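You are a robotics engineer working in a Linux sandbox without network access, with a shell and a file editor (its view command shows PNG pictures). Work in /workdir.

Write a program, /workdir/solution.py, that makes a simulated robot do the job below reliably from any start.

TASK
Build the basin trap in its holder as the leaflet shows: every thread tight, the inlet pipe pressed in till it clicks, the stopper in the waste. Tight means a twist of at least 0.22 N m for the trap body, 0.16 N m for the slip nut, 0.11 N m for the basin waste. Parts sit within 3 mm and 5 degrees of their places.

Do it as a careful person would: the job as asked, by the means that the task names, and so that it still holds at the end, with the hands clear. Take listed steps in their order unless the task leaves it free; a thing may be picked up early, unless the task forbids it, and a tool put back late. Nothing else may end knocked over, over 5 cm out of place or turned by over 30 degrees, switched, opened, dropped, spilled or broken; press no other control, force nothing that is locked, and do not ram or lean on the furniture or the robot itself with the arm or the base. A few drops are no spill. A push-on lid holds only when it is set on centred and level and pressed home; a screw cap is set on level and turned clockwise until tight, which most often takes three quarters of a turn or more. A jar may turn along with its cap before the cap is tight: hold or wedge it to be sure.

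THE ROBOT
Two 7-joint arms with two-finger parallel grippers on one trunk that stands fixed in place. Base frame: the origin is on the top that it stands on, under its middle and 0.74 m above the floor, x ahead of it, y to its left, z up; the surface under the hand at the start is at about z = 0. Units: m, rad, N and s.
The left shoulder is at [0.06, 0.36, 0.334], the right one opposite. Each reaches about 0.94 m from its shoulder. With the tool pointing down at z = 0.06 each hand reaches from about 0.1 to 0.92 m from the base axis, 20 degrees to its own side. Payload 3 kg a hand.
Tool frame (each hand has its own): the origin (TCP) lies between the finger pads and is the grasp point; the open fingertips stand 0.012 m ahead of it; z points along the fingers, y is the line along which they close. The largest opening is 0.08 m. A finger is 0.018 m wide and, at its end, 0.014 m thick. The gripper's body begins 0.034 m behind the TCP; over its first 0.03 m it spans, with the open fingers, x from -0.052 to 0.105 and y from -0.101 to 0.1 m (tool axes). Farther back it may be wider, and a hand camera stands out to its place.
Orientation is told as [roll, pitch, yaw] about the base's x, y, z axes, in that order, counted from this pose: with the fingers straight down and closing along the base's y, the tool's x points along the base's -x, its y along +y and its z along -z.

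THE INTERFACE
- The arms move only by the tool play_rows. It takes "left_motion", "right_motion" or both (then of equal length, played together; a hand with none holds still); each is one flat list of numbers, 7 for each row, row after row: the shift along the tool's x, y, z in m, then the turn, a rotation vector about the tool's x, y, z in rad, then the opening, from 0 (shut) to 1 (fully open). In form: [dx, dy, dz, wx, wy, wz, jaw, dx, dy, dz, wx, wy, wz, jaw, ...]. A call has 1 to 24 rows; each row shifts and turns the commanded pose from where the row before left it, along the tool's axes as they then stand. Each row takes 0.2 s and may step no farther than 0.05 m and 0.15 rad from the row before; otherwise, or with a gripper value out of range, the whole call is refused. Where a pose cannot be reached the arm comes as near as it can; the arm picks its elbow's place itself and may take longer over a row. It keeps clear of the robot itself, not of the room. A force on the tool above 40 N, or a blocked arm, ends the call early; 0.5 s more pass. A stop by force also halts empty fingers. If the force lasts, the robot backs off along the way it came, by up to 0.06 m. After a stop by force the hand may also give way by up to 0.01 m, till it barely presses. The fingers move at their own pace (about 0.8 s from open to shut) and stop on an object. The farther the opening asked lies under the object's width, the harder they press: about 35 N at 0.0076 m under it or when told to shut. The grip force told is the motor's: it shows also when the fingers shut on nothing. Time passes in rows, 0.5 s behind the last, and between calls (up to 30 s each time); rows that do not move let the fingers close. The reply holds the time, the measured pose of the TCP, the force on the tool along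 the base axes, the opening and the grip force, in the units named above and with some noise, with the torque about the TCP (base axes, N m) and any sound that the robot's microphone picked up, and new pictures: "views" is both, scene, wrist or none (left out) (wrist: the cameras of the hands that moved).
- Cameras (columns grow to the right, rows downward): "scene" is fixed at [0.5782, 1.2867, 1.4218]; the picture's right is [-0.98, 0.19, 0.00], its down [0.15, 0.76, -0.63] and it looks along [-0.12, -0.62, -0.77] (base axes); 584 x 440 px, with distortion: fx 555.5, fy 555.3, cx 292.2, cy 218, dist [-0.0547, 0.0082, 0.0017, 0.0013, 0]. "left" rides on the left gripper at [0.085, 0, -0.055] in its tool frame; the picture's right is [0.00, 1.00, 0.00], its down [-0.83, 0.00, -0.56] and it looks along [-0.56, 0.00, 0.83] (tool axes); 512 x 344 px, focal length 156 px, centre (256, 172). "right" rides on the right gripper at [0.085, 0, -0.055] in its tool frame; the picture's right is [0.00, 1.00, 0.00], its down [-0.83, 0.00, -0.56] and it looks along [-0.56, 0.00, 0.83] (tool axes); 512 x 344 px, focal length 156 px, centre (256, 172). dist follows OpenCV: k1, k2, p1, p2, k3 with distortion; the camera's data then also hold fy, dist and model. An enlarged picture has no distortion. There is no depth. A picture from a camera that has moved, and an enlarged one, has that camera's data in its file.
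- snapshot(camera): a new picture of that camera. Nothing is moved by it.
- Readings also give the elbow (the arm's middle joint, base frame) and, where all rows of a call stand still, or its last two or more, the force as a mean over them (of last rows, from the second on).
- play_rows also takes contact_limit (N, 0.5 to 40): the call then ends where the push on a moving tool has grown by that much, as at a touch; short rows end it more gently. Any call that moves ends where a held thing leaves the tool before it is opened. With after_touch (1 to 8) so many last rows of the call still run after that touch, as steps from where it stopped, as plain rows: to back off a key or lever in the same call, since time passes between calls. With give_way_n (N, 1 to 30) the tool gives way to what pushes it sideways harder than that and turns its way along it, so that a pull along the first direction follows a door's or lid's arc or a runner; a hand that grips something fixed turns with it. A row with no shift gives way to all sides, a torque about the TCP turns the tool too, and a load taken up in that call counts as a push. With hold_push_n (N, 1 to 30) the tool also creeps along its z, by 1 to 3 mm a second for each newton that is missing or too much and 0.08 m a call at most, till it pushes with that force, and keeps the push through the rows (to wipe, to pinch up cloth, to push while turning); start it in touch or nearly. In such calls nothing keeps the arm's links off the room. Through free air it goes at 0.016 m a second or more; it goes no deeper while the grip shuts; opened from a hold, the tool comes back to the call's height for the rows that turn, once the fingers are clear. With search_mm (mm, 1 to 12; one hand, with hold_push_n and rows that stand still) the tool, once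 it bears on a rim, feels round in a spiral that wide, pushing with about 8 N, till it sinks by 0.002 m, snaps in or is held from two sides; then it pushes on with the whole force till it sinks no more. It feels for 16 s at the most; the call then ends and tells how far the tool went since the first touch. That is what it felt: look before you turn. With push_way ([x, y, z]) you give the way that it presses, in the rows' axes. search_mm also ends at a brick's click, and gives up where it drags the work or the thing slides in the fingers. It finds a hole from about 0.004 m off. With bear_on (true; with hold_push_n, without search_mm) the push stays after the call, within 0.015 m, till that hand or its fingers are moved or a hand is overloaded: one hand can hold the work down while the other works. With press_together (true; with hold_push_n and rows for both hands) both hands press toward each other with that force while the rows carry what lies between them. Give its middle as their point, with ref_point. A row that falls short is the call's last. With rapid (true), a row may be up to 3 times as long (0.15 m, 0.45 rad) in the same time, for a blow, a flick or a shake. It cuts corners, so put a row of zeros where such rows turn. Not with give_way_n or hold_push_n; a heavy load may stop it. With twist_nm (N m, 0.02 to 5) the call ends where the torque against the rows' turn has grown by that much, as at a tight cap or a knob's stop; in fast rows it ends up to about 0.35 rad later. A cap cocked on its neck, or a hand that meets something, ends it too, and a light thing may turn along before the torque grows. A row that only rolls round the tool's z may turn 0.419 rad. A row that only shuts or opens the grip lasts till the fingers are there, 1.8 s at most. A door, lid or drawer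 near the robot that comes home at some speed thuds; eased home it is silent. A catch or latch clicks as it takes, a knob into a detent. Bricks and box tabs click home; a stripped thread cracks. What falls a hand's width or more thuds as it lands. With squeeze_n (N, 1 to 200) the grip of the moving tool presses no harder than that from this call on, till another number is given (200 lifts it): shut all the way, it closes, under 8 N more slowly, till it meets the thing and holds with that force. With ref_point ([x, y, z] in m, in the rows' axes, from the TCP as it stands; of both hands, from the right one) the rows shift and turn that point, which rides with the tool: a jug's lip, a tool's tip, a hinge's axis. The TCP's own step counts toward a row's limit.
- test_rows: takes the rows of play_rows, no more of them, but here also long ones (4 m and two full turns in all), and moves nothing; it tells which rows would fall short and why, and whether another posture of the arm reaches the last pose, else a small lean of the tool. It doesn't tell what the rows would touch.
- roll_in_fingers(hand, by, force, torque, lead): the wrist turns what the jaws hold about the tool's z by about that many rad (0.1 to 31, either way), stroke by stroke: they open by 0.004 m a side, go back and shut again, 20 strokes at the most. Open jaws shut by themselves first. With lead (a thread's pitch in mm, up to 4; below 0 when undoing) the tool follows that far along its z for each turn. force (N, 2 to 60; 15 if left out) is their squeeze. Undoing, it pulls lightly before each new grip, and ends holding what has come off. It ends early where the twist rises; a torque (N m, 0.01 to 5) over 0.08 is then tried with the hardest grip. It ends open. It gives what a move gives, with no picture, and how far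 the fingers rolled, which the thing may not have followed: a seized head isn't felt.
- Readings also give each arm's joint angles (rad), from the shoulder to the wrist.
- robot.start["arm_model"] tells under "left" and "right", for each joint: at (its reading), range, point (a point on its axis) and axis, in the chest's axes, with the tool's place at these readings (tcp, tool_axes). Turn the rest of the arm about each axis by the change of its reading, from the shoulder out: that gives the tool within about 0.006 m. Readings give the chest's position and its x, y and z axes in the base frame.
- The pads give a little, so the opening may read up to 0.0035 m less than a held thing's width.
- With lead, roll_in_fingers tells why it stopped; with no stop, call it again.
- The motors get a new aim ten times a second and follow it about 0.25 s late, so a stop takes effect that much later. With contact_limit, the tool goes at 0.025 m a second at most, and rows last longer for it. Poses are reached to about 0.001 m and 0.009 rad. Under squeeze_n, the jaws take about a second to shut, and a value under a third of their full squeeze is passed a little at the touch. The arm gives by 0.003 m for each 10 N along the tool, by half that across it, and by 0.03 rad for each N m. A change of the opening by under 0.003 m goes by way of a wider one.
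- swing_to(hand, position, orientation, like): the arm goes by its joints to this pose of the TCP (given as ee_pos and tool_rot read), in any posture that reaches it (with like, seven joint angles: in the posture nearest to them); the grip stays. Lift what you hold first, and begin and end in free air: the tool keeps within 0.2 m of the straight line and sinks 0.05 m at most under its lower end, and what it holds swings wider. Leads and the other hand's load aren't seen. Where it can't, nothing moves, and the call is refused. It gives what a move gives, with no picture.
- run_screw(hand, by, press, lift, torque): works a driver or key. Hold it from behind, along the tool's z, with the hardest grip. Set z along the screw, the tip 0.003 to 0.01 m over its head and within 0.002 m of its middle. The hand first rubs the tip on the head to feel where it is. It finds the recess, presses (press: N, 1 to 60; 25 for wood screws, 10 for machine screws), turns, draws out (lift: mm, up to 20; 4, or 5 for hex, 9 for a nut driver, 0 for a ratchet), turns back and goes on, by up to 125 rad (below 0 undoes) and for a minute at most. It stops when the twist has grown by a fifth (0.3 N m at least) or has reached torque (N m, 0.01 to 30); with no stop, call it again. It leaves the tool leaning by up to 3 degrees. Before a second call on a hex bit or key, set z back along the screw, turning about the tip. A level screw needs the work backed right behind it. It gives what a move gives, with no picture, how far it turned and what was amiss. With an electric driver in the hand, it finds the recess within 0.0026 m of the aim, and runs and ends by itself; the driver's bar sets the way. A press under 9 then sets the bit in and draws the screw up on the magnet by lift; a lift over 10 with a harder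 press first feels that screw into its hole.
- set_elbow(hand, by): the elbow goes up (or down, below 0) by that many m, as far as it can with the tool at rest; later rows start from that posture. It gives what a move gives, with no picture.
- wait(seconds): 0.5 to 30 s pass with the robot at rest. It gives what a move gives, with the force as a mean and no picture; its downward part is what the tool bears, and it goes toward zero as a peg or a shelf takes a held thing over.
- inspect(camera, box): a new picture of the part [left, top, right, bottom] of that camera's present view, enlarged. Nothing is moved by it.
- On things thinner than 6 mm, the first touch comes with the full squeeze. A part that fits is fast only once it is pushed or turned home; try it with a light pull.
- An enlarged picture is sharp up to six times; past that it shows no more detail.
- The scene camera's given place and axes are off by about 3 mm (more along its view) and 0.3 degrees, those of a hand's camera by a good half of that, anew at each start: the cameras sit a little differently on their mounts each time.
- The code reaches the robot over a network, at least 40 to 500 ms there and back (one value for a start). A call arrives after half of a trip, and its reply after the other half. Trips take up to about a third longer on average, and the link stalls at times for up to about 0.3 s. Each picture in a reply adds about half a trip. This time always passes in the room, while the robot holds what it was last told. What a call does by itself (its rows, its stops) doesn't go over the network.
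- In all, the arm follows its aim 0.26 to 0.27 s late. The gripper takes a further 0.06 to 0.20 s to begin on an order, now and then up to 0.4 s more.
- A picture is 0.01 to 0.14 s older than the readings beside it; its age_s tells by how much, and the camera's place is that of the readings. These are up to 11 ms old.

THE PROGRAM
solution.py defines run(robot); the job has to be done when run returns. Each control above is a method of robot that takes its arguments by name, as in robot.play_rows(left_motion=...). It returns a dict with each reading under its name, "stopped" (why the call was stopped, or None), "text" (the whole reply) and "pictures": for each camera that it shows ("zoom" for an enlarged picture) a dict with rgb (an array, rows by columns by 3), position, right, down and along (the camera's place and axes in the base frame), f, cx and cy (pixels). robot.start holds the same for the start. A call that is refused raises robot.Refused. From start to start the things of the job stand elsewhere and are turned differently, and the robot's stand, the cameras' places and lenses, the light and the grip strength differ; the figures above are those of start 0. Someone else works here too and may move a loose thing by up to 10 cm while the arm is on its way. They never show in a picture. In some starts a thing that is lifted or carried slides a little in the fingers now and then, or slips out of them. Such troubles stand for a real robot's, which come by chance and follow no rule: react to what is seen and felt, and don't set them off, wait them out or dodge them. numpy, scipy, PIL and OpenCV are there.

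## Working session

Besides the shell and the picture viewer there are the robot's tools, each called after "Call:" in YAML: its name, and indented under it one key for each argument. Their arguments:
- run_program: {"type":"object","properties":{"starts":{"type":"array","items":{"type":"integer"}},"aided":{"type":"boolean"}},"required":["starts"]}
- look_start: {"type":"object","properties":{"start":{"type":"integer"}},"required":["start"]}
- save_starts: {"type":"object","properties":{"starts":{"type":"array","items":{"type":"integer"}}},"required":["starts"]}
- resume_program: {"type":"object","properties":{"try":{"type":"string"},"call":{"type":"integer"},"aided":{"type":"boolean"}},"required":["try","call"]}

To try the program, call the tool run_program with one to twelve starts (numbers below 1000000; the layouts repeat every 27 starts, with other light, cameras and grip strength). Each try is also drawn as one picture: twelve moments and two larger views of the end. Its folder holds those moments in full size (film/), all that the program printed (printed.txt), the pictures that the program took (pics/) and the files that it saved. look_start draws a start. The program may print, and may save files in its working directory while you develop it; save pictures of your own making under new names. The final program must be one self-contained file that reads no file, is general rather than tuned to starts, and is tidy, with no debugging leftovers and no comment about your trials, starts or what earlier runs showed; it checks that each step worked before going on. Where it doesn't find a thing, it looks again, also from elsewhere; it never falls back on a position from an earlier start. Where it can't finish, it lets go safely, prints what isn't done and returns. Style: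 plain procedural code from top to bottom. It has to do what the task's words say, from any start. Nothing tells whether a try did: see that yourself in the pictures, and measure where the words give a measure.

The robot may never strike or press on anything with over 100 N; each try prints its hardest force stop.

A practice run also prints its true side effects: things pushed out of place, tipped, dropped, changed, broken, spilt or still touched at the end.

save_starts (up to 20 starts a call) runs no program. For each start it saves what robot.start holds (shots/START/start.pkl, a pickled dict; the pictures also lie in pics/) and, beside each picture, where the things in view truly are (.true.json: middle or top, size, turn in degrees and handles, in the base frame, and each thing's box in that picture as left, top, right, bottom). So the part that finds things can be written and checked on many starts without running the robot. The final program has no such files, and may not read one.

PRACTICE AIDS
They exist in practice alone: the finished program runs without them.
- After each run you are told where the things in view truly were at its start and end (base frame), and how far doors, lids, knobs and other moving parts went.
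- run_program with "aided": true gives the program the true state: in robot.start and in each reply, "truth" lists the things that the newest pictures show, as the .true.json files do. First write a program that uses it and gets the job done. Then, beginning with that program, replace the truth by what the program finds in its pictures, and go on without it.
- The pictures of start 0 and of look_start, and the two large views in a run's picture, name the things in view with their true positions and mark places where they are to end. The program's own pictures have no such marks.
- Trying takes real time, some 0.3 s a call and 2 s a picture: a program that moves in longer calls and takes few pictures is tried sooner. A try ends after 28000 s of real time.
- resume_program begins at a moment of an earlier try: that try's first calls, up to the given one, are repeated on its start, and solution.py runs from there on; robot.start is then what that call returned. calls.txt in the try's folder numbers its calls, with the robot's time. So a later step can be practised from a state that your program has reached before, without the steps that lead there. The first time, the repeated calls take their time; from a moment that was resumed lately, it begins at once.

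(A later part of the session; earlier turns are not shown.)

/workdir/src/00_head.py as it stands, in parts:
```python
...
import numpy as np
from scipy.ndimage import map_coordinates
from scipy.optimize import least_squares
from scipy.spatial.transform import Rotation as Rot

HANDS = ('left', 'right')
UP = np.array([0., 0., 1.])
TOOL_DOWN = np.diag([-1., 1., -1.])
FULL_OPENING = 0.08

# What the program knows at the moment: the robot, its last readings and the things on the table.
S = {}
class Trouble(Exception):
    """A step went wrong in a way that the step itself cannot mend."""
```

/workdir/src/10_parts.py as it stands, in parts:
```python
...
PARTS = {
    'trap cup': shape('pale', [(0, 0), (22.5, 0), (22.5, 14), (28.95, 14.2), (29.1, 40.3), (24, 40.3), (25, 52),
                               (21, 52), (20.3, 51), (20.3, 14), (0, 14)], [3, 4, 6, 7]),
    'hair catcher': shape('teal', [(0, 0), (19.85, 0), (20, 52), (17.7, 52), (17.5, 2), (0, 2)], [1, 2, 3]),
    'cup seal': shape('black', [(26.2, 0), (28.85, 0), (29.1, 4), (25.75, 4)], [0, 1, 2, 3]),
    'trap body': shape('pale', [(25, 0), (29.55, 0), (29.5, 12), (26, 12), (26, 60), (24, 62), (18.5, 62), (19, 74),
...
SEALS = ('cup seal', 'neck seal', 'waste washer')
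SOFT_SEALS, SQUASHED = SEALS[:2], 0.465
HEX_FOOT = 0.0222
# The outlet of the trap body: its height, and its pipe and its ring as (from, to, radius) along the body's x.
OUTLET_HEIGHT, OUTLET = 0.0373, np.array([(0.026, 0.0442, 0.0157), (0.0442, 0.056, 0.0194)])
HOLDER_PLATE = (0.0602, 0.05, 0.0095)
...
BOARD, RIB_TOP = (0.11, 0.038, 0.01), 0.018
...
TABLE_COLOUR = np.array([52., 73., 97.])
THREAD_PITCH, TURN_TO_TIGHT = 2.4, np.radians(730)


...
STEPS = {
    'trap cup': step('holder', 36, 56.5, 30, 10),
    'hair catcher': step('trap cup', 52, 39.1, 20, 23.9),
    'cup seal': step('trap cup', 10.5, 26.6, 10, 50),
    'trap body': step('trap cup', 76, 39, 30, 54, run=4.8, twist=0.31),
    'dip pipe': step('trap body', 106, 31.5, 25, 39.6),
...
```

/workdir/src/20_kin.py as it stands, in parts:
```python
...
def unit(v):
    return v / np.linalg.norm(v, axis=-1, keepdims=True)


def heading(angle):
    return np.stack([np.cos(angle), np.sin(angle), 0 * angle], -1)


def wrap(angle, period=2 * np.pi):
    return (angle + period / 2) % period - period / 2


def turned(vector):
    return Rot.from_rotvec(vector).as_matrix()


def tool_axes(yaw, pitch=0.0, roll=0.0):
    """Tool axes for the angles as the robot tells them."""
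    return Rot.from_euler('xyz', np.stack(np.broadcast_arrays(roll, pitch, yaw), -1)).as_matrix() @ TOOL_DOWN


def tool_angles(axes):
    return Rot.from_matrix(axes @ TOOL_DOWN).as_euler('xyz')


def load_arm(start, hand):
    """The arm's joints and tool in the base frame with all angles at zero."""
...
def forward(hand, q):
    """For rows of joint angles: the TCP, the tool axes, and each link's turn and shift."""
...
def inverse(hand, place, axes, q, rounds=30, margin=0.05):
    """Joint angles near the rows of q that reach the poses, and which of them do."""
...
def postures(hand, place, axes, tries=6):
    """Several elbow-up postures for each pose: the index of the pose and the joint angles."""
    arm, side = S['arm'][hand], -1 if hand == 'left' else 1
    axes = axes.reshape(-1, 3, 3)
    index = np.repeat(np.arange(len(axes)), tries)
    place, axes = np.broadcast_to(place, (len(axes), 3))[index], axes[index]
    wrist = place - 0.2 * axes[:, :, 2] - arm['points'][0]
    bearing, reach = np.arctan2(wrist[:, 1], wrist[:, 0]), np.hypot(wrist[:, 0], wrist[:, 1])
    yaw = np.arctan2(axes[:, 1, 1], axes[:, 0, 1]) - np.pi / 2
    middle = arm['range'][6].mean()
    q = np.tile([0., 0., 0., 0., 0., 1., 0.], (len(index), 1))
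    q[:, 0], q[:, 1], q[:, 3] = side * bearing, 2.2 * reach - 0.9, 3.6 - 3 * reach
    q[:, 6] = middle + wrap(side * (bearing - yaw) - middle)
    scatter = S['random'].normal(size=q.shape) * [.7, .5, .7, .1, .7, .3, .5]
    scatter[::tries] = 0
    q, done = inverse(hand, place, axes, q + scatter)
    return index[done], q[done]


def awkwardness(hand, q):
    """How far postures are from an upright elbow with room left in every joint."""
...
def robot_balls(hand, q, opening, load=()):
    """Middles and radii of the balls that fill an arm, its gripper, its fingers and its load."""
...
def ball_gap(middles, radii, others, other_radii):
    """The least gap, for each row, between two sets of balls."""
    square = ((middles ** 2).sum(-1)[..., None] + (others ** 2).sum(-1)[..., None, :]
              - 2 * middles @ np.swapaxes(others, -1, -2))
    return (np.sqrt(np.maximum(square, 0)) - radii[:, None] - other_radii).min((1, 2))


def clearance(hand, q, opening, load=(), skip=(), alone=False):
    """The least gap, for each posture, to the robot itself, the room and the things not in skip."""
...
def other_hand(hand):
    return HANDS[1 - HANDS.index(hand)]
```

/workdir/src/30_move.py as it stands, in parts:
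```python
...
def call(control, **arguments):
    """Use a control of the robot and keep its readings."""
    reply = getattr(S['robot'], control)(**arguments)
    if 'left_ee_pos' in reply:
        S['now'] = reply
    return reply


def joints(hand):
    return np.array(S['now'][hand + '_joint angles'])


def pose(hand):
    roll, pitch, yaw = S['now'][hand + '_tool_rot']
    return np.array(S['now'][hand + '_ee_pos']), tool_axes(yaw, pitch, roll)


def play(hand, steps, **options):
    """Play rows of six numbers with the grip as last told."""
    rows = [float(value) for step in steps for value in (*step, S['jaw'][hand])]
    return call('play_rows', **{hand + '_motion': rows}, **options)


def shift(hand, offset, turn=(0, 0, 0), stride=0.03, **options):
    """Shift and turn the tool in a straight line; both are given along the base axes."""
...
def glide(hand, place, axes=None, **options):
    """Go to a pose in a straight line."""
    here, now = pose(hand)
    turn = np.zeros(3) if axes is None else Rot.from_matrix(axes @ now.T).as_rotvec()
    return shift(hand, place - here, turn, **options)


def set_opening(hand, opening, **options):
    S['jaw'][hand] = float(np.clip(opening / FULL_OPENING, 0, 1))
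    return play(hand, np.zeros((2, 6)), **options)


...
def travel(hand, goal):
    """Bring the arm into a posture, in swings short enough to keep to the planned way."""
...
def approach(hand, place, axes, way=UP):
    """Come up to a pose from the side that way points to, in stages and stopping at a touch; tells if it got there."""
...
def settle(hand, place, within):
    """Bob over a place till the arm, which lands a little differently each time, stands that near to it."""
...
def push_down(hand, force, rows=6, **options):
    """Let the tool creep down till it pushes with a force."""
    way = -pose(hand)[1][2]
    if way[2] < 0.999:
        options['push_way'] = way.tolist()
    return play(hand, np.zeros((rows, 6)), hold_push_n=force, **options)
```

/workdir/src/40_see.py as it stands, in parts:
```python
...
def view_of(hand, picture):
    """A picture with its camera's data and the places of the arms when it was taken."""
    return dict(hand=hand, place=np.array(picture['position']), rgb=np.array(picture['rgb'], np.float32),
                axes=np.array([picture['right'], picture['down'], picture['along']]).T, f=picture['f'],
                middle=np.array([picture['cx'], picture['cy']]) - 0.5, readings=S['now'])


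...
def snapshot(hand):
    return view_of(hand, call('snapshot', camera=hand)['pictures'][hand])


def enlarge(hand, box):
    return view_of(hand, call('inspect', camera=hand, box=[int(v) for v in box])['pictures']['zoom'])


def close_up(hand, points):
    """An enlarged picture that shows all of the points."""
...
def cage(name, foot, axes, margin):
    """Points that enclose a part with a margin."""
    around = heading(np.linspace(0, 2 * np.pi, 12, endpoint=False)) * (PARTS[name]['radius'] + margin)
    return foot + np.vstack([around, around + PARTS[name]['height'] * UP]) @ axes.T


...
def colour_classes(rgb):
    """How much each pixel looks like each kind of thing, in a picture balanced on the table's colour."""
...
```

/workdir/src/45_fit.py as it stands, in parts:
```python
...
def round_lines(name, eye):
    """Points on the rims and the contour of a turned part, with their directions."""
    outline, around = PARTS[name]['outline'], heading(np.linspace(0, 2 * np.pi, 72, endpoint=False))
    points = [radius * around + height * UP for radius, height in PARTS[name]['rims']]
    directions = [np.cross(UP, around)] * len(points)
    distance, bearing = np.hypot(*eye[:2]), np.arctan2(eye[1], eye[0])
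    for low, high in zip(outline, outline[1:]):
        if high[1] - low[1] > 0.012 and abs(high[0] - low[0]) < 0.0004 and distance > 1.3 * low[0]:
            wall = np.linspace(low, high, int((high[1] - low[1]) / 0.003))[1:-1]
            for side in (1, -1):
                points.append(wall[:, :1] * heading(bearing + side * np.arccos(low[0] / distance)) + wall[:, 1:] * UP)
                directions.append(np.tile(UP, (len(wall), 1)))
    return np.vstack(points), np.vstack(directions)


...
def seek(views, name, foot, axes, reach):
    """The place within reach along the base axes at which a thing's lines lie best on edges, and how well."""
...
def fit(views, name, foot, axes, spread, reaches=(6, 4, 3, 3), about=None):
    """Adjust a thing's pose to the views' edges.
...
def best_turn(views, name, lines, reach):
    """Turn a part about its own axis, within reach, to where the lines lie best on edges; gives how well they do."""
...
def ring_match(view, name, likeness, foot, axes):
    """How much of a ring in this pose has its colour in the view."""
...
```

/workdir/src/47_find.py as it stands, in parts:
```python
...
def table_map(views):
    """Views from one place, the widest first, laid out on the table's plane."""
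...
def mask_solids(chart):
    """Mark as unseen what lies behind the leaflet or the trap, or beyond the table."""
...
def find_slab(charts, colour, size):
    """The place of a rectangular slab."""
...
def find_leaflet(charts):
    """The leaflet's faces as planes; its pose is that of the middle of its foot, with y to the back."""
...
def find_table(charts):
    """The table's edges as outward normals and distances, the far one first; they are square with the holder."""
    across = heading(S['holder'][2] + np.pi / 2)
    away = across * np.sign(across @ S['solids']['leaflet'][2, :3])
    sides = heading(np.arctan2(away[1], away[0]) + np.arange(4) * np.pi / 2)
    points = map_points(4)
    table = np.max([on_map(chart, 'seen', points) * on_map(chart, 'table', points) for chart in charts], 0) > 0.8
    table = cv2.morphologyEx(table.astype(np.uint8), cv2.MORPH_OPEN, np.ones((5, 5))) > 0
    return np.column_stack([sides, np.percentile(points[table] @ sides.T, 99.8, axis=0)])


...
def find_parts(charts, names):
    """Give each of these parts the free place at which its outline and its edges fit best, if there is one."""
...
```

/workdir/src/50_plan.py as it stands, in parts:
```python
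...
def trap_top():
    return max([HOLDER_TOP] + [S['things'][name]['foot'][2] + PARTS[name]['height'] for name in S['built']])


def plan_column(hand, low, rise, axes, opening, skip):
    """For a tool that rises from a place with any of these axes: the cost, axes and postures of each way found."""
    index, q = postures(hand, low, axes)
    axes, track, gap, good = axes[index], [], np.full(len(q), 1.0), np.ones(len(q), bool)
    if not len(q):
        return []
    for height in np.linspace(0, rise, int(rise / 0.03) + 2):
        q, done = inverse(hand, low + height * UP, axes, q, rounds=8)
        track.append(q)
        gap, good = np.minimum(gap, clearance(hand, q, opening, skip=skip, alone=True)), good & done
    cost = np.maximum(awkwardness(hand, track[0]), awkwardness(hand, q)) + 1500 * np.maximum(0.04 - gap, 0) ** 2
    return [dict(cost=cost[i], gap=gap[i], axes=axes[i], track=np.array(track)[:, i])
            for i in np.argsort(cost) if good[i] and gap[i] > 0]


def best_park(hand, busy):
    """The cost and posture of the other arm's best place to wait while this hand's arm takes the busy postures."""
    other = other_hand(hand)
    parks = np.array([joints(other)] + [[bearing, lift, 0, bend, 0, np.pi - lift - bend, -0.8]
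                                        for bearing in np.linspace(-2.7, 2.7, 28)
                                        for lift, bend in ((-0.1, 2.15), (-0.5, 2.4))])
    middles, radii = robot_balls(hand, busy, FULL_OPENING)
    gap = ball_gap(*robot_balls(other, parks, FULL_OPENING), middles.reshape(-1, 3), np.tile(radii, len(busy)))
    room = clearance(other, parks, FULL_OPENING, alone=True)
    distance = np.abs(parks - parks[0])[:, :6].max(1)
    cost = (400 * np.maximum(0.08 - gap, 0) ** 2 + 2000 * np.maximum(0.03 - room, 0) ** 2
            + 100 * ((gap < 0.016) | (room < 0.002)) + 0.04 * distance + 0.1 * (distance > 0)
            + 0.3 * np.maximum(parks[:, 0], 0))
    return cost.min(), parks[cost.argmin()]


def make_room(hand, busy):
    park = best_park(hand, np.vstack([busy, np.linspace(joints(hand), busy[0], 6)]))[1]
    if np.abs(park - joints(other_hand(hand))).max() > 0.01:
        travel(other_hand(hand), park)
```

```bash
cd /workdir; python3 - <<'EOF'
s=open('src/50_plan.py').read()
a=s.index('def plan_column('); b=s.index('def best_park(')
s=s[:a]+'''def plan_column(hand, low, rise, axes, opening, skip=(), way=None, tries=6):
    """The ways, best first, in which a tool with any of these axes can draw back from a place, or from one each."""
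    index, q = postures(hand, low, axes, tries)
    if not len(q):
        return []
    low, axes = np.broadcast_to(low, (len(axes), 3))[index], axes[index]
    track, gap, good = [], np.ones(len(q)), np.ones(len(q), bool)
    for distance in np.linspace(0, rise, int(rise / 0.03) + 2):
        q, done = inverse(hand, low + distance * (-axes[:, :, 2] if way is None else way), axes, q, rounds=8)
        track.append(q)
        gap, good = np.minimum(gap, clearance(hand, q, opening, skip=skip, alone=True)), good & done
    cost = np.maximum(awkwardness(hand, track[0]), awkwardness(hand, q)) + 1500 * np.maximum(0.04 - gap, 0) ** 2
    return [dict(hand=hand, cost=cost[i], index=index[i], axes=axes[i], track=np.array(track)[:, i], opening=opening)
            for i in np.argsort(cost) if good[i] and gap[i] > 0]


def cheapest(plans, what):
    if not plans:
        raise Trouble('no arm can reach ' + what)
    return min(plans, key=lambda plan: plan['cost'])


def wide_opening(name):
    """An opening that clears a part where it is gripped."""
    return 2 * PARTS[name]['radius'] + 0.011 if name in SEALS else min(STEPS[name]['width'] + 0.025, FULL_OPENING)


def placing_axes(name, hold, free=False):
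    """Tool axes that stand a held part upright, and turned as the holder or the leaflet asks unless free."""
    tilt = np.cross(hold[1][:, 2], -UP)
    size = np.arctan2(np.linalg.norm(tilt), -hold[1][2, 2])
    level = turned(unit(tilt) * size) if size > 0.03 else np.eye(3)
    front, yaws = TOOL_DOWN @ level @ hold[1][:, 0], YAWS
    if name == 'trap cup' and not free:
        yaws = S['holder'][2] + np.arange(6) * np.pi / 3 - bearing(front)
    if name == 'trap body' and not free:
        yaws = np.array([bearing(S['table'][3]) + TURN_TO_TIGHT - bearing(front)])
    return tool_axes(yaws) @ level


def plan_over_trap(hand, name, foot_in_hand, axes):
    """Ways to lower a held part from above the trap to its place."""
    rest = np.append(S['holder'][:2], trap_top() if name in SEALS else STEPS[name]['seat'])
    return plan_column(hand, rest - axes @ foot_in_hand, trap_top() + (0.03 if name in SEALS else 0.022) - rest[2],
                       axes, wide_opening(name), S['built'] + ['holder', 'outlet'], UP)


def plan_grasp(name):
    """The best hand and way to take a part from where it stands, given that this hand must also set it on."""
    thing, grip, yaws = S['things'][name], STEPS[name]['grip'], YAWS
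    on_rib = name in SEALS and thing['foot'][2] > RIB_TOP / 2
    along_board = S['board'][2] + np.pi / 2 + np.array([[0], [np.pi]]) if on_rib else 0
    choices = [(YAWS, max(grip, FINGERTIP + 0.001), lean) for lean in (0, 0.3, -0.3)]
    if on_rib:
        aslant = np.array([0, -0.2, 0.2] if name in SOFT_SEALS else [0, -0.3, 0.3, -0.6, 0.6, -0.9, 0.9])
        choices = [((along_board + aslant).ravel(), grip, lean) for lean in (0, 0.3, -0.3)] + choices
    for yaws, grip, lean in choices:
        axes, plans = tool_axes(yaws) @ turned([0, lean, 0]), []
        for hand in HANDS:
            grasps = plan_column(hand, thing['foot'] + grip * UP, PARTS[name]['height'] + 0.05 - grip, axes,
                                 wide_opening(name), (name, 'outlet' if name == 'trap body' else 'board' * on_rib))
            hold = -grip * axes[0][2], axes[0].T
            over = plan_over_trap(hand, name, hold[0], placing_axes(name, hold, free=True)) if grasps else []
            for plan in grasps if over else []:
                plan['cost'] += over[0]['cost'] + 0.15 * (hand != S['hand'])
                plan['cost'] += outlet_cost(plan, over) if name == 'trap body' else 0
                plans.append(dict(plan, grip=grip, busy=np.vstack([plan['track'], over[0]['track']])))
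        if plans:
            break
    return cheapest(plans, 'the ' + name)


def outlet_cost(grasp, over):
    """What speaks against a grasp of the trap body: an outlet out of sight, or an awkward turn to set it on."""
    outlet = grasp['axes'].T @ S['things']['trap body']['axes']
    wanted = placing_axes('trap body', (None, outlet))[0]
    costs = [plan['cost'] for plan in over if plan['axes'][:, 1] @ wanted[:, 1] > 0.99]
    return 2 * (outlet[0, 0] - 0.3) ** 2 + min(costs + [over[0]['cost'] + 5]) - over[0]['cost']


def plan_steadying():
    """A way for one hand to hold the inlet pipe from the side, with one for the other to turn the waste above it."""
    inlet, inward = S['things']['inlet pipe']['foot'], heading(YAWS)
    level = np.stack([np.tile(-UP, (len(YAWS), 1)), np.cross(UP, inward), inward], -1)
    neck = np.append(inlet[:2], STEADY_HEIGHT) - 0.003 * inward
    flange = np.append(inlet[:2], STEPS['basin waste']['seat'] + STEPS['basin waste']['grip'])
    swing = np.outer([-0.5, 0, 0.5], np.eye(7)[6]) * STROKE
    pairs = []
    for hand in HANDS:
        helper = other_hand(hand)
        turns = plan_column(hand, flange, 0.04, tool_axes(YAWS), FULL_OPENING, S['built'])
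        for side in plan_column(helper, neck, 0.07, level, 0.06, S['built'], tries=16)[:40]:
            theirs, radii = robot_balls(helper, side['track'][0], 0.04)
            for turn in [one for one in turns if (one['index'] - side['index']) % (len(YAWS) // 2) == 0][:4]:
                busy = np.vstack([turn['track'][0] + swing, turn['track'][-1]])
                gap = ball_gap(*robot_balls(hand, busy, FULL_OPENING), theirs[0], radii).min()
                cost = side['cost'] + awkwardness(hand, busy).max() + 1500 * max(0.04 - gap, 0) ** 2
                pairs += [dict(cost=cost, side=side, turn=turn)] * int(gap > 0.012)
    return cheapest(pairs, 'the inlet pipe from the side')


'''+s[b:]
s=s.replace("""[[bearing, lift, 0, bend, 0, np.pi - lift - bend, -0.8]
                                        for bearing in""","""[[swing, lift, 0, bend, 0, np.pi - lift - bend, -0.8]
                                        for swing in""")
s=s.replace("thing, grip, yaws = S['things'][name], STEPS[name]['grip'], YAWS\n","thing, grip = S['things'][name], STEPS[name]['grip']\n")
s=s.rstrip('\n')+'''


def go_to_start(plan):
    """Bring a plan's hand to the far end of its way, with the other arm clear of it."""
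    make_room(plan['hand'], plan.get('busy', plan['track'][::-1]))
    travel(plan['hand'], plan['track'][-1])

'''
s=s.replace("busy=np.vstack([plan['track'], over[0]['track']])","busy=np.vstack([plan['track'][::-1], over[0]['track']])")
open('src/50_plan.py','w').write(s)

s=open('src/20_kin.py').read()
s=s.replace("def wrap(","def bearing(vector):\n    return np.arctan2(vector[..., 1], vector[..., 0])\n\n\ndef wrap(")
s=s.replace("""    bearing, reach = np.arctan2(wrist[:, 1], wrist[:, 0]), np.hypot(wrist[:, 0], wrist[:, 1])
    yaw = np.arctan2(axes[:, 1, 1], axes[:, 0, 1]) - np.pi / 2
""","""    swing, reach, yaw = bearing(wrist), np.hypot(wrist[:, 0], wrist[:, 1]), bearing(axes[:, :, 1]) - np.pi / 2
""").replace("side * bearing, 2.2","side * swing, 2.2").replace("side * (bearing - yaw)","side * (swing - yaw)")
open('src/20_kin.py','w').write(s)
s=open('src/45_fit.py').read()
s=s.replace("distance, bearing = np.hypot(*eye[:2]), np.arctan2(eye[1], eye[0])","distance, facing = np.hypot(*eye[:2]), bearing(eye)").replace("heading(bearing + side","heading(facing + side")
open('src/45_fit.py','w').write(s)
s=open('src/47_find.py').read()
s=s.replace("heading(np.arctan2(away[1], away[0]) +","heading(bearing(away) +")
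open('src/47_find.py','w').write(s)
s=open('src/00_head.py').read()
s=s.replace("FULL_OPENING = 0.08\n","FULL_OPENING, FINGERTIP = 0.08, 0.012\nYAWS = np.radians(np.arange(0, 360, 15))\n").replace("from scipy.ndimage import map_coordinates\nfrom scipy.optimize import least_squares\n","")
open('src/00_head.py','w').write(s)
s=open('src/10_parts.py').read()
s=s.replace("THREAD_PITCH, TURN_TO_TIGHT = 2.4, np.radians(730)\n","THREAD_PITCH, TURN_TO_TIGHT = 0.0024, np.radians(730)\n# Where the second hand holds the inlet pipe, and how far the first can turn the waste above it at a time.\nSTEADY_HEIGHT, STROKE = 0.155, 1.1\n")
open('src/10_parts.py','w').write(s)
s=open('src/30_move.py').read()
s=s.replace("""        S['now'] = reply
""","""        S['now'] = reply
    S['sounds'] += str(reply.get('heard', ''))
""")
open('src/30_move.py','w').write(s)
EOF
cat > src/60_look.py <<'EOF'

# ---------------------------------------------------------------- looking round

SURVEY_POSES = {'left': ([0.42, 0.42, 0.45], -np.pi / 2), 'right': ([0.36, -0.16, 0.45], np.pi / 2)}
SURVEY_BOXES = ([86, 0, 266, 121], [246, 0, 426, 121], [86, 105, 266, 226], [246, 105, 426, 226])
LOOKOUTS = np.array([(x, y, 0) for x in (0.25, 0.55) for y in (-0.15, 0.15, 0.45)])
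GOOD_FIT = 0.52


def wide_chart(hand):
    return table_map([snapshot(hand)] + [enlarge(hand, box) for box in SURVEY_BOXES])


def find_furniture(charts):
    """Find the leaflet, the holder, the table's edges and the board; tells whether the first two are plain to see."""
    S['solids']['leaflet'], leaflet_score = find_leaflet(charts)
    for chart in charts:
        mask_solids(chart)
    S['holder'], holder_score = find_slab(charts, 'pale', HOLDER_PLATE)
    if leaflet_score < 0.2 or holder_score < 0.5:
        return False
    S['table'] = find_table(charts)
    S['solids']['wall'] = -S['table'][:1]
    for chart in charts:
        mask_solids(chart)
    find_board(charts)
    return True


def find_board(charts):
    board, score = find_slab(charts, 'wood', BOARD)
    if score > 0.3:
        S['board'] = board


def survey():
    """Raise both hands and find everything on the table from there; look again from the side if need be."""
    call('play_rows', **{hand + '_motion': [0, 0, (pose(hand)[0][2] - 0.44) / 6, 0, 0, 0, 1] * 6 for hand in HANDS})
    charts = []
    for aside in ([0, 0, 0], [0.08, -0.1, 0]):
        for hand, (place, yaw) in SURVEY_POSES.items():
            glide(hand, np.add(place, aside), tool_axes(yaw), stride=0.045)
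        charts += [wide_chart(hand) for hand in HANDS]
        if find_furniture(charts):
            break
    else:
        raise Trouble('the holder or the leaflet is not to be seen')
    find_parts(charts, list(STEPS))
    for name in STEPS:
        if name not in S['things']:
            search(name, charts=charts)


def chart_over(spot):
    """A chart of the table round a spot, in a list that is empty if no hand can get above it."""
    for offset in [0 * UP, *(0.1 * heading(YAWS[::6]))]:
        plans = [plan for hand in HANDS
                 for plan in plan_column(hand, spot * [1, 1, 0] + offset + 0.33 * UP, 0, tool_axes(YAWS[::2]), 0.08)]
        if plans:
            break
    else:
        return []
    for plan in plans:
        plan['cost'] += 0.3 * (plan['hand'] != S['hand']) + S['random'].uniform(0, 0.3)
    plan = cheapest(plans, 'a place to look from')
    go_to_start(plan)
    hand, around = plan['hand'], spot * [1, 1, 0] + 0.16 * heading(YAWS)
    chart = table_map([snapshot(hand), close_up(hand, around)])
    mask_solids(chart)
    return [chart]


def search(name, near=None, charts=()):
    """Look for a part from above: twice round where it was last known, then all over the table."""
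    charts = list(charts)
    spots = list(LOOKOUTS) if near is None else [near, near, *sorted(LOOKOUTS, key=lambda s: np.linalg.norm(s - near))]
    for spot in spots:
        charts = charts[-3:] + chart_over(spot)
        if name in SEALS and charts:
            find_board(charts)
        find_parts(charts, [name] if charts else [])
        if name in S['things']:
            return


def calibrate(hand):
    """Learn from three views of the holder how the hand's camera sits, and where this arm finds the socket."""
    middle, views = np.append(S['holder'][:2], 0), []
    for height in (0.062, 0.1, 0.15):
        plans = plan_column(hand, middle + height * UP, 0.01, tool_axes(YAWS), FULL_OPENING)
        for _ in range(3):
            if plans:
                plan = min(plans, key=lambda one: one['cost'] + 0.1 * np.abs(one['track'][0] - joints(hand)).max())
                go_to_start(plan)
                views.append(close_up(hand, middle + 0.065 * heading(YAWS)))
                plans = [one for one in plans if one['axes'][:, 1] @ plan['axes'][:, 1] < 0.3]
        if len(views) >= 3:
            foot, axes, error, quality = fit(views, 'holder', middle, turned(S['holder'][2] * UP),
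                                             [0.004, 0.004, 0, 0, 0, 0.03, 0] + [0.003] * 3 + [0.004] * 3,
                                             (24, 16, 10, 6, 4, 3, 3))
            if quality > GOOD_FIT:
                S['holder'], S['mount error'][hand] = np.append(foot[:2], bearing(axes[:, 0])), error
                S['socket'][hand] = foot
                return
    raise Trouble('the %s camera cannot measure the holder' % hand)


def measure_on_table(hand, name):
    """Measure a part from just above it; tells whether it is there."""
    thing = S['things'][name]
    view = close_up(hand, cage(name, thing['foot'], thing['axes'], 0.03 if name == 'trap body' else 0.012))
    foot = seek([view], name, thing['foot'], thing['axes'], (0.01, 0.01, 0))[0]
    thing['foot'], _, _, quality = fit([view], name, foot, thing['axes'], [0.003, 0.003, 0, 0, 0, 0, 0.007])
    if name == 'trap body' and quality > GOOD_FIT:
        best_turn([view], name, outlet_lines, np.pi)
    return quality > GOOD_FIT


def held_pose(hand):
    """The held part, with its pose brought up to date."""
    (tcp, tool), thing = pose(hand), S['things'][S['held']]
    thing['foot'], thing['axes'] = tcp + tool @ S['hold'][0], tool @ S['hold'][1]
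    return thing


def measure_hold(hand, view):
    """Measure how the held part sits in the fingers; if it is not where it was, see where it has slid to."""
    name, thing, (tcp, tool) = S['held'], held_pose(hand), pose(hand)
    width = 0.02 if name in SOFT_SEALS else 0.007
    best = fit([view], name, thing['foot'], thing['axes'], [0.0006, 0.0015, 0.002, 0.015, 0.03, 0, width],
               (10, 6, 4, 3, 3), (tcp, tool))
    if best[3] < GOOD_FIT:
        swings = [turned(lean * tool[:, 1]) for lean in np.arange(-0.35, 0.36, 0.07)]
        guesses = [seek([view], name, tcp + swing @ (thing['foot'] - tcp), swing @ thing['axes'], (0.004, 0.004, 0.012))
                   for swing in swings]
        for i in np.argsort([-guess[1] for guess in guesses])[:3]:
            other = fit([view], name, guesses[i][0], swings[i] @ thing['axes'],
                        [0.001, 0.0015, 0.002, 0.02, 0.05, 0, width], (10, 6, 4, 3, 3), (tcp, tool))
            best = other if other[3] > best[3] + 0.05 else best
    if best[3] > GOOD_FIT - 0.1:
        thing['foot'], thing['axes'] = best[:2]
        if name == 'trap cup':
            best_turn([view], name, hex_lines, np.pi / 6)
        if name == 'trap body':
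            best_turn([view], name, outlet_lines, 0.3)
        S['hold'] = tool.T @ (thing['foot'] - tcp), tool.T @ thing['axes']


def measure_guide(hand, view, name):
    """The middle of the trap's top, from where the part that guides the next one stands in the view."""
    if name == 'holder':
        return S['socket'][hand] + trap_top() * UP
    thing = S['things'][name]
    foot = seek([view], name, thing['foot'], thing['axes'], (0.003, 0.003, 0))[0]
    foot, axes, _, quality = fit([view], name, foot, thing['axes'], [0.002, 0.002, 0.0005, 0.01, 0.01, 0, 0.007])
    if quality > GOOD_FIT - 0.1:
        thing['foot'], thing['axes'] = np.append(foot[:2], STEPS[name]['seat']), axes
    return np.append((thing['foot'] + thing['axes'][:, 2] * PARTS[name]['height'])[:2], trap_top())


def measure_on_trap(hand, name):
    """How far above its seat a part stands on the trap; None if it is not to be seen there."""
    thing, seat = S['things'][name], STEPS[name]['seat']
    axes, foot = turned(bearing(thing['axes'][:, 0]) * UP), np.append(thing['foot'][:2], seat + 0.003)
    view = close_up(hand, cage(name, foot, axes, 0.03 if name == 'trap body' else 0.012))
    foot = seek([view], name, foot, axes, (0.002, 0.002, 0.007))[0]
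    foot, axes, _, quality = fit([view], name, foot, axes, [0.001, 0.001, 0.002, 0.02, 0.02, 0, 0.004])
    if quality < GOOD_FIT - 0.1:
        return None
    thing['foot'], thing['axes'] = np.append(foot[:2], seat), axes
    if name == 'trap body':
        best_turn([view], name, outlet_lines, np.pi)
    return foot[2] - seat + PARTS[name]['radius'] * np.hypot(*axes[:2, 2])


def ring_high_side(hand, name, rim):
    """Look at a ring on the trap: None if it is down, else the way in which it hangs highest on its guide's rim."""
    seat, radii = np.append(rim[:2], STEPS[name]['seat']), PARTS[name]['outline'][:, 0]
    view = close_up(hand, np.vstack([cage(name, foot, np.eye(3), 0.008) for foot in (seat, rim)]))
    likeness = colour_classes(cv2.GaussianBlur(view['rgb'], (0, 0), 1) * S['balance'][hand])[PARTS[name]['colour']]
    down = max(ring_match(view, name, likeness, seat + aside + height * UP, np.eye(3))
               for aside in [0 * UP, *(0.001 * heading(YAWS[::4]))] for height in (0, 0.002, 0.005))
    if down > 0.85:
        return None
    hanging, angle = max(
        (ring_match(view, name, likeness, rim + (RIMS[name][0] - radius * np.cos(tilt)) * heading(angle)
                    - radius * np.sin(tilt) * UP, turned(tilt * np.cross(heading(angle), UP))), angle)
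        for angle in YAWS for tilt in (0.05, 0.2, 0.32, 0.45) for radius in (radii.min(), radii.max()))
    if max(down, hanging) < 0.45:
        raise Missing('the %s is not on the trap' % name)
    return None if down > hanging else heading(angle)

EOF
cat > src/70_work.py <<'EOF'

# ---------------------------------------------------------------- the steps

def holds(hand, name):
    return S['jaw'][hand] == 0 and abs(S['now'][hand + '_opening'] - STEPS[name]['width']) < 0.004


def check_grip(hand):
    if not holds(hand, S['held']):
        raise Missing('the %s slipped from the fingers' % S['held'])


def take_hold(hand, name):
    """Note how a part that has just been gripped sits in the fingers."""
    (tcp, tool), thing, part = pose(hand), S['things'][name], PARTS[name]
    axes = thing['axes']
    if name in SOFT_SEALS:
        axes = np.column_stack([np.cross(tool[:, 1], UP), SQUASHED * tool[:, 1], UP])
    S['held'], S['hold'], S['taken from'] = name, (tool.T @ (thing['foot'] - tcp), tool.T @ axes), dict(thing)
    heights = np.linspace(min(part['height'] / 2, 0.6 * part['radius']), part['height'], 4)
    balls = [(height * UP, part['radius']) for height in heights]
    balls += [(np.array([0.04, 0, OUTLET_HEIGHT]), 0.025)] * (name == 'trap body')
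    S['load'][hand] = [[*(S['hold'][0] + S['hold'][1] @ middle), radius] for middle, radius in balls]


def let_go(hand, opening):
    set_opening(hand, opening)
    S['held'], S['load'][hand] = None, ()


def rise_to(hand, height):
    if pose(hand)[0][2] < height:
        shift(hand, (height - pose(hand)[0][2]) * UP)


def pick_up(name):
    """Take a part from the table and lift it; look for it anew if it is no longer where it was."""
    for _ in range(6):
        if name not in S['things']:
            search(name, S['last seen'].get(name))
        if name not in S['things']:
            raise Trouble('the %s is nowhere to be seen' % name)
        thing, plan = S['things'][name], plan_grasp(name)
        hand, planned = plan['hand'], dict(thing)
        S['hand'], S['last seen'][name] = hand, thing['foot']
        go_to_start(plan)
        set_opening(hand, plan['opening'])
        above = pose(hand)[0]
        if not measure_on_table(hand, name):
            del S['things'][name]
            continue
        if np.linalg.norm(thing['foot'] - planned['foot']) > 0.008 or thing['axes'][:, 0] @ planned['axes'][:, 0] < 0.8:
            continue
        place = thing['foot'] + plan['grip'] * UP
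        if approach(hand, place, plan['axes'], -plan['axes'][:, 2]) or np.linalg.norm(pose(hand)[0] - place) < 0.003:
            set_opening(hand, 0, squeeze_n=STEPS[name]['squeeze'])
            if holds(hand, name):
                take_hold(hand, name)
                glide(hand, place + (above - planned['foot'] - plan['grip'] * UP) + 0.01 * UP)
                return check_grip(hand)
            set_opening(hand, plan['opening'])
        glide(hand, above)
    raise Trouble('the %s cannot be gripped' % name)


def bring_over_trap(hand, name):
    """Carry the held part over the trap and line it up; gives the middle of the trap's top and the tool's axes."""
    if name in ('trap cup', 'trap body'):
        thing = held_pose(hand)
        measure_hold(hand, close_up(hand, cage(name, thing['foot'], thing['axes'], 0.02)))
    free = False
    plans = plan_over_trap(hand, name, S['hold'][0], placing_axes(name, S['hold']))
    if not plans and name == 'trap body':
        plans, free = plan_over_trap(hand, name, S['hold'][0], placing_axes(name, S['hold'], free=True)), True
    for plan in plans:
        plan['cost'] += 0.05 * np.abs(plan['track'][-1] - joints(hand)).max()
    go_to_start(cheapest(plans, 'the trap'))
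    for _ in range(3):
        check_grip(hand)
        thing, top = held_pose(hand), np.append(S['holder'][:2], trap_top()) + 0.03 * heading(YAWS)
        view = close_up(hand, np.vstack([cage(name, thing['foot'], thing['axes'], 0.006), top]))
        measure_hold(hand, view)
        mouth = measure_guide(hand, view, STEPS[name]['guide'])
        now, choices = pose(hand)[1], placing_axes(name, S['hold'], free)
        axes = choices[np.argmax(choices[:, :, 1] @ now[:, 1])]
        if Rot.from_matrix(axes @ now.T).magnitude() < 0.06 and thing['foot'][2] > trap_top() + 0.012:
            break
        glide(hand, mouth + 0.025 * UP - axes @ S['hold'][0], axes)
    return mouth, axes


def insert(hand, name):
    """Set the held part down in its guide, feeling round for the way in if it catches."""
    mouth, axes = bring_over_trap(hand, name)
    place, rest, searches = mouth + 0.002 * UP - axes @ S['hold'][0], STEPS[name]['rest'], 0
    if approach(hand, place, axes):
        settle(hand, place, 0.0007)
    for _ in range(10):
        check_grip(hand)
        height = held_pose(hand)['foot'][2]
        if height > rest + 0.005:
            shift(hand, (rest + 0.003 - height) * UP, stride=0.005, contact_limit=5)
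        push_down(hand, 10 if name == 'inlet pipe' and height < rest + 0.006 else 4)
        reached = held_pose(hand)['foot'][2]
        if reached < rest + (0.0028 if searches else 0.0018):
            return check_grip(hand)
        if height - reached < 0.001:
            if searches == 2:
                break
            push_down(hand, 8, search_mm=3)
            searches += 1
    raise Trouble('the %s does not go in' % name)


def drop_ring(hand, name):
    """Let the held ring go just above the trap, as well centred as the arm can."""
    mouth, axes = bring_over_trap(hand, name)
    place = mouth - axes @ S['hold'][0]
    place[2] = max(place[2], mouth[2] + FINGERTIP) + 0.0012
    if not approach(hand, place, axes) and pose(hand)[0][2] > place[2] + 0.004:
        raise Trouble('the %s is stopped above the trap' % name)
    settle(hand, place, 0.0004)
    check_grip(hand)
    set_opening(hand, 2 * PARTS[name]['radius'] + 0.004)
    let_go(hand, wide_opening(name))
    S['things'][name].update(foot=np.append(mouth[:2], STEPS[name]['seat']), axes=np.eye(3))


def seat_ring(hand, name):
    """See that a ring is down; one that hangs on the rim is pressed level and wiped off it with shut fingers."""
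    guide = STEPS[name]['guide']
    rim = np.append(S['things'][name]['foot'][:2], STEPS[guide]['seat'] + PARTS[guide]['height'])
    for attempt in range(5):
        rise_to(hand, trap_top() + 0.04)
        side = ring_high_side(hand, name, rim)
        if side is None:
            return
        yaw, (_, press_at, wipe) = tool_angles(pose(hand)[1])[2], RIMS[name]
        axes = tool_axes(yaw + wrap(bearing(side) - yaw, np.pi))
        set_opening(hand, 0, squeeze_n=10)
        glide(hand, rim * [1, 1, 0] + press_at * side + (trap_top() + 0.025) * UP, axes)
        approach(hand, rim + press_at * side + (FINGERTIP + 0.009) * UP, axes)
        push_down(hand, 2)
        play(hand, [[*(axes.T @ side * wipe / 10), 0, 0, 0]] * 10, hold_push_n=2)
        rise_to(hand, trap_top() + 0.025)
        set_opening(hand, 0.06)
        glide(hand, rim * [1, 1, 0] + (trap_top() + 0.04) * UP)
    raise Trouble('the %s hangs on the rim' % name)


def look_at_trap(hand, name):
    """Draw the open hand up and tell how far above its seat a part stands."""
    rise_to(hand, trap_top() + 0.04)
    height = measure_on_trap(hand, name)
    if height is None:
        shift(hand, 0 * UP, (0.9 if joints(hand)[6] > -0.8 else -0.9) * (1 if hand == 'right' else -1) * UP)
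        height = measure_on_trap(hand, name)
    if height is None:
        raise Missing('the %s is not on the trap' % name)
    return height


def reach_round(hand, name, plan=None):
    """Bring the open fingers down round a part that stands on the trap; gives how far above its seat it is."""
    thing, step = S['things'][name], STEPS[name]
    if plan is None:
        plan = cheapest(plan_over_trap(hand, name, step['grip'] * UP, tool_axes(YAWS)), 'the trap')
        make_room(hand, plan['track'])
    travel(hand, inverse(hand, np.append(thing['foot'][:2], trap_top() + 0.04), plan['axes'], plan['track'][0])[0][0])
    set_opening(hand, wide_opening(name))
    height = look_at_trap(hand, name)
    top = thing['foot'] + thing['axes'][:, 2] * PARTS[name]['height']
    if not approach(hand, np.append(top[:2], step['seat'] + max(height, 0) + step['grip']), plan['axes']):
        raise Trouble('the fingers do not get round the ' + name)
    return height


def roll(hand, angle, twist):
    """Turn what the fingers are round, following its thread; gives how far they rolled and what stopped them."""
    reply = call('roll_in_fingers', hand=hand, by=angle, force=25, torque=twist,
                 lead=float(np.sign(angle)) * THREAD_PITCH * 1000)
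    S['jaw'][hand] = min(reply[hand + '_opening'] / FULL_OPENING, 1)
    return reply.get('fingers rolled', 0), reply['stopped']


def screw_in(hand, name):
    """Turn a part that stands on its thread till it is tight; one that binds early is taken off to be set on anew."""
    step, rolled, stopped = STEPS[name], 0, None
    if S['held'] and pose(hand)[1][2, 2] > -0.999:
        let_go(hand, wide_opening(name))
        rise_to(hand, trap_top() + 0.04)
    if not S['held']:
        reach_round(hand, name)
    S['held'], S['load'][hand] = None, ()
    axis, run = pose(hand)[0][:2], 2 * np.pi * (step['rest'] - step['seat']) / THREAD_PITCH
    while not stopped and rolled < (run + 1 if name == 'basin waste' else 2 * run):
        angle, stopped = roll(hand, run / 2 + 1, step['twist'])
        rolled += max(angle, 1)
        glide(hand, np.append(axis, pose(hand)[0][2]), tool_axes(tool_angles(pose(hand)[1])[2]))
    tight = stopped and 'torque asked' in stopped
    set_opening(hand, wide_opening(name))
    if not stopped and name == 'basin waste':
        rise_to(hand, trap_top() + 0.04)
        hand, tight = tighten_waste(), True
    height = look_at_trap(hand, name)
    if tight and height < (0.0045 if rolled > 0.7 * run and name != 'basin waste' else 0.003):
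        return
    if stopped or tight:
        unscrew(hand, name, rolled + 3)
    raise Trouble('the %s does not run down its thread (%s)' % (name, stopped))


def unscrew(hand, name, angle):
    """Take a part off its thread, so that it is held as after picking it up."""
    height = reach_round(hand, name)
    S['things'][name]['foot'] = S['things'][name]['foot'] + max(height, 0) * UP
    roll(hand, -angle, 1.0)
    set_opening(hand, 0, squeeze_n=STEPS[name]['squeeze'])
    S['things'][name]['foot'] = pose(hand)[0] - STEPS[name]['grip'] * UP
    if holds(hand, name) and not shift(hand, 0.008 * UP, stride=0.002, contact_limit=2)['stopped']:
        S['things'][name]['foot'] = pose(hand)[0] - STEPS[name]['grip'] * UP
        S['built'].remove(name)
        take_hold(hand, name)


def tighten_waste():
    """The inlet pipe would turn along, so one hand holds it from the side while the other tightens the waste."""
    plan = plan_steadying()
    side, hand, helper = plan['side'], plan['turn']['hand'], plan['side']['hand']
    S['hand'], tight = hand, False
    go_to_start(side)
    set_opening(helper, side['opening'])
    back, inward = pose(helper)[0], side['axes'][:, 2]
    try:
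        if not approach(helper, forward(helper, side['track'][0])[0][0], side['axes'], -inward):
            raise Trouble('the %s hand does not get round the inlet pipe' % helper)
        set_opening(helper, 0, squeeze_n=25)
        if abs(S['now'][helper + '_opening'] - STEPS['dip pipe']['width']) > 0.004:
            raise Trouble('the %s hand has not got the inlet pipe' % helper)
        reach_round(hand, 'basin waste', plan['turn'])
        place = pose(hand)[0]
        for _ in range(20):
            glide(hand, place, turned(STROKE / 2 * UP) @ plan['turn']['axes'])
            set_opening(hand, 0, squeeze_n=25)
            reply = play(hand, [[0, 0, 0, 0, 0, STROKE / 22]] * 22, twist_nm=STEPS['basin waste']['twist'])
            tight = reply['stopped'] and 'twist' in reply['stopped']
            set_opening(hand, STEPS['basin waste']['width'] + 0.012)
            if tight:
                break
    finally:
        set_opening(hand, FULL_OPENING)
        rise_to(hand, trap_top() + 0.04)
        set_opening(helper, side['opening'])
        glide(helper, back)
    if not tight:
        raise Trouble('the basin waste does not come tight')
    return hand


def press_home(hand, name):
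    """Press the inlet pipe down till it clicks."""
    for force in (10, 16, 22):
        if 'snap' in S['sounds']:
            return
        if not S['held']:
            reach_round(hand, name)
            set_opening(hand, 0, squeeze_n=STEPS[name]['squeeze'])
            take_hold(hand, name)
        push_down(hand, force, rows=10)
    if 'snap' not in S['sounds']:
        raise Trouble('the %s does not click' % name)


def put_on(hand, name):
    """Bring the held part to the trap and count it as standing there."""
    S['sounds'] = ''
    if name in SEALS:
        drop_ring(hand, name)
    else:
        insert(hand, name)
    S['built'].append(name)


def secure(hand, name):
    """Do what a part still needs once it stands on the trap, let go of it and check it."""
    if name in SEALS:
        return seat_ring(hand, name)
    if STEPS[name]['twist']:
        return screw_in(hand, name)
    if name == 'inlet pipe':
        press_home(hand, name)
    if S['held']:
        let_go(hand, wide_opening(name))
    if look_at_trap(hand, name) > 0.004:
        reach_round(hand, name)
        set_opening(hand, 0, squeeze_n=STEPS[name]['squeeze'])
        push_down(hand, 8, search_mm=3)
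        set_opening(hand, wide_opening(name))
        if look_at_trap(hand, name) > 0.004:
            raise Trouble('the %s is not down' % name)


def back_off(name, missing):
    """After a mishap, draw the hand up with what it still holds, and forget a part that is gone."""
    hand = S['hand']
    if S['held'] and (name in S['built'] or not holds(hand, name)):
        S['last seen'][name] = held_pose(hand)['foot']
        missing = missing or name not in S['built']
        let_go(hand, wide_opening(name))
    tcp = pose(hand)[0]
    if np.linalg.norm(tcp[:2] - S['holder'][:2]) < 0.04:
        rise_to(hand, trap_top() + (0.03 + STEPS[name]['grip'] if S['held'] else 0.04))
    if missing:
        S['things'].pop(name, None)
        if name in S['built']:
            S['built'].remove(name)
            S['last seen'][name] = np.append(S['holder'][:2], 0)


def build_in(name):
    """Do one step of the leaflet, going on from wherever a mishap leaves it."""
    for _ in range(6):
        try:
            if name not in S['built']:
                if not S['held']:
                    pick_up(name)
                put_on(S['hand'], name)
            return secure(S['hand'], name)
        except Trouble as trouble:
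            print('Trying again:', trouble)
            back_off(name, isinstance(trouble, Missing))
    raise Trouble('the %s could not be built in' % name)


def put_back(hand):
    """Set a part that is still held down where it was taken from."""
    name, foot = S['held'], S['taken from']['foot']
    axes = placing_axes(name, S['hold'], free=True)
    try:
        go_to_start(cheapest(plan_column(hand, foot - axes @ S['hold'][0], 0.06, axes, wide_opening(name),
                                         ('board',), UP), 'the table'))
    except Trouble as trouble:
        print('Setting the %s down where the hand is: %s' % (name, trouble))
    shift(hand, -held_pose(hand)['foot'][2] * UP, contact_limit=4)
    let_go(hand, wide_opening(name))


def begin(robot):
    S.clear()
    S.update(robot=robot, now=robot.start, sounds='', random=np.random.default_rng(0), hand='right', held=None,
             arm={hand: load_arm(robot.start, hand) for hand in HANDS}, jaw=dict.fromkeys(HANDS, 1.0),
             load=dict.fromkeys(HANDS, ()), lens={}, balance={}, socket={}, solids={}, things={}, built=[],
             holder=None, board=None, table=None)
    S['mount error'], S['last seen'] = dict.fromkeys(HANDS, np.zeros(6)), {}
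    for hand in HANDS:
        view, (tcp, axes) = view_of(hand, robot.start['pictures'][hand]), pose(hand)
        S['lens'][hand] = dict(view, place=axes.T @ (view['place'] - tcp), axes=axes.T @ view['axes'])


def run(robot):
    begin(robot)
    to_do = list(STEPS)
    try:
        survey()
        for hand in HANDS:
            calibrate(hand)
        while to_do:
            build_in(to_do[0])
            print('Done:', to_do.pop(0))
    except (Trouble, robot.Refused) as trouble:
        print('Stopped: %s. Not done: %s.' % (trouble, ', '.join(to_do)))
        if S['held']:
            put_back(S['hand'])
    rise_to(S['hand'], pose(S['hand'])[0][2] + 0.06)
EOF
python3 - <<'EOF'
s=open('/workdir/src/00_head.py').read()
s=s.rstrip('\n')+'''


class Missing(Trouble):
    """A part is not where it was held or put."""

'''
open('/workdir/src/00_head.py','w').write(s)
s=open('/workdir/src/10_parts.py').read()
s=s.replace("HEX_FOOT =","# For a ring that hangs on a rim: the rim's radius, where a finger presses on the ring and how far it wipes outward.\nRIMS = {'cup seal': (0.024, 0.031, 0.007), 'neck seal': (0.0145, 0.014, 0.007), 'waste washer': (0.023, 0.027, -0.007)}\nHEX_FOOT =")
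open('/workdir/src/10_parts.py','w').write(s)
EOF
cat src/*.py > tmp/s.py; python3 -m pyflakes tmp/s.py 2>&1 | head; python3 -c "import ast;ast.parse(open('/workdir/tmp/s.py').read())"; wc -l tmp/s.py
```

```text
python3.13: No module named pyflakes
1637 tmp/s.py
```

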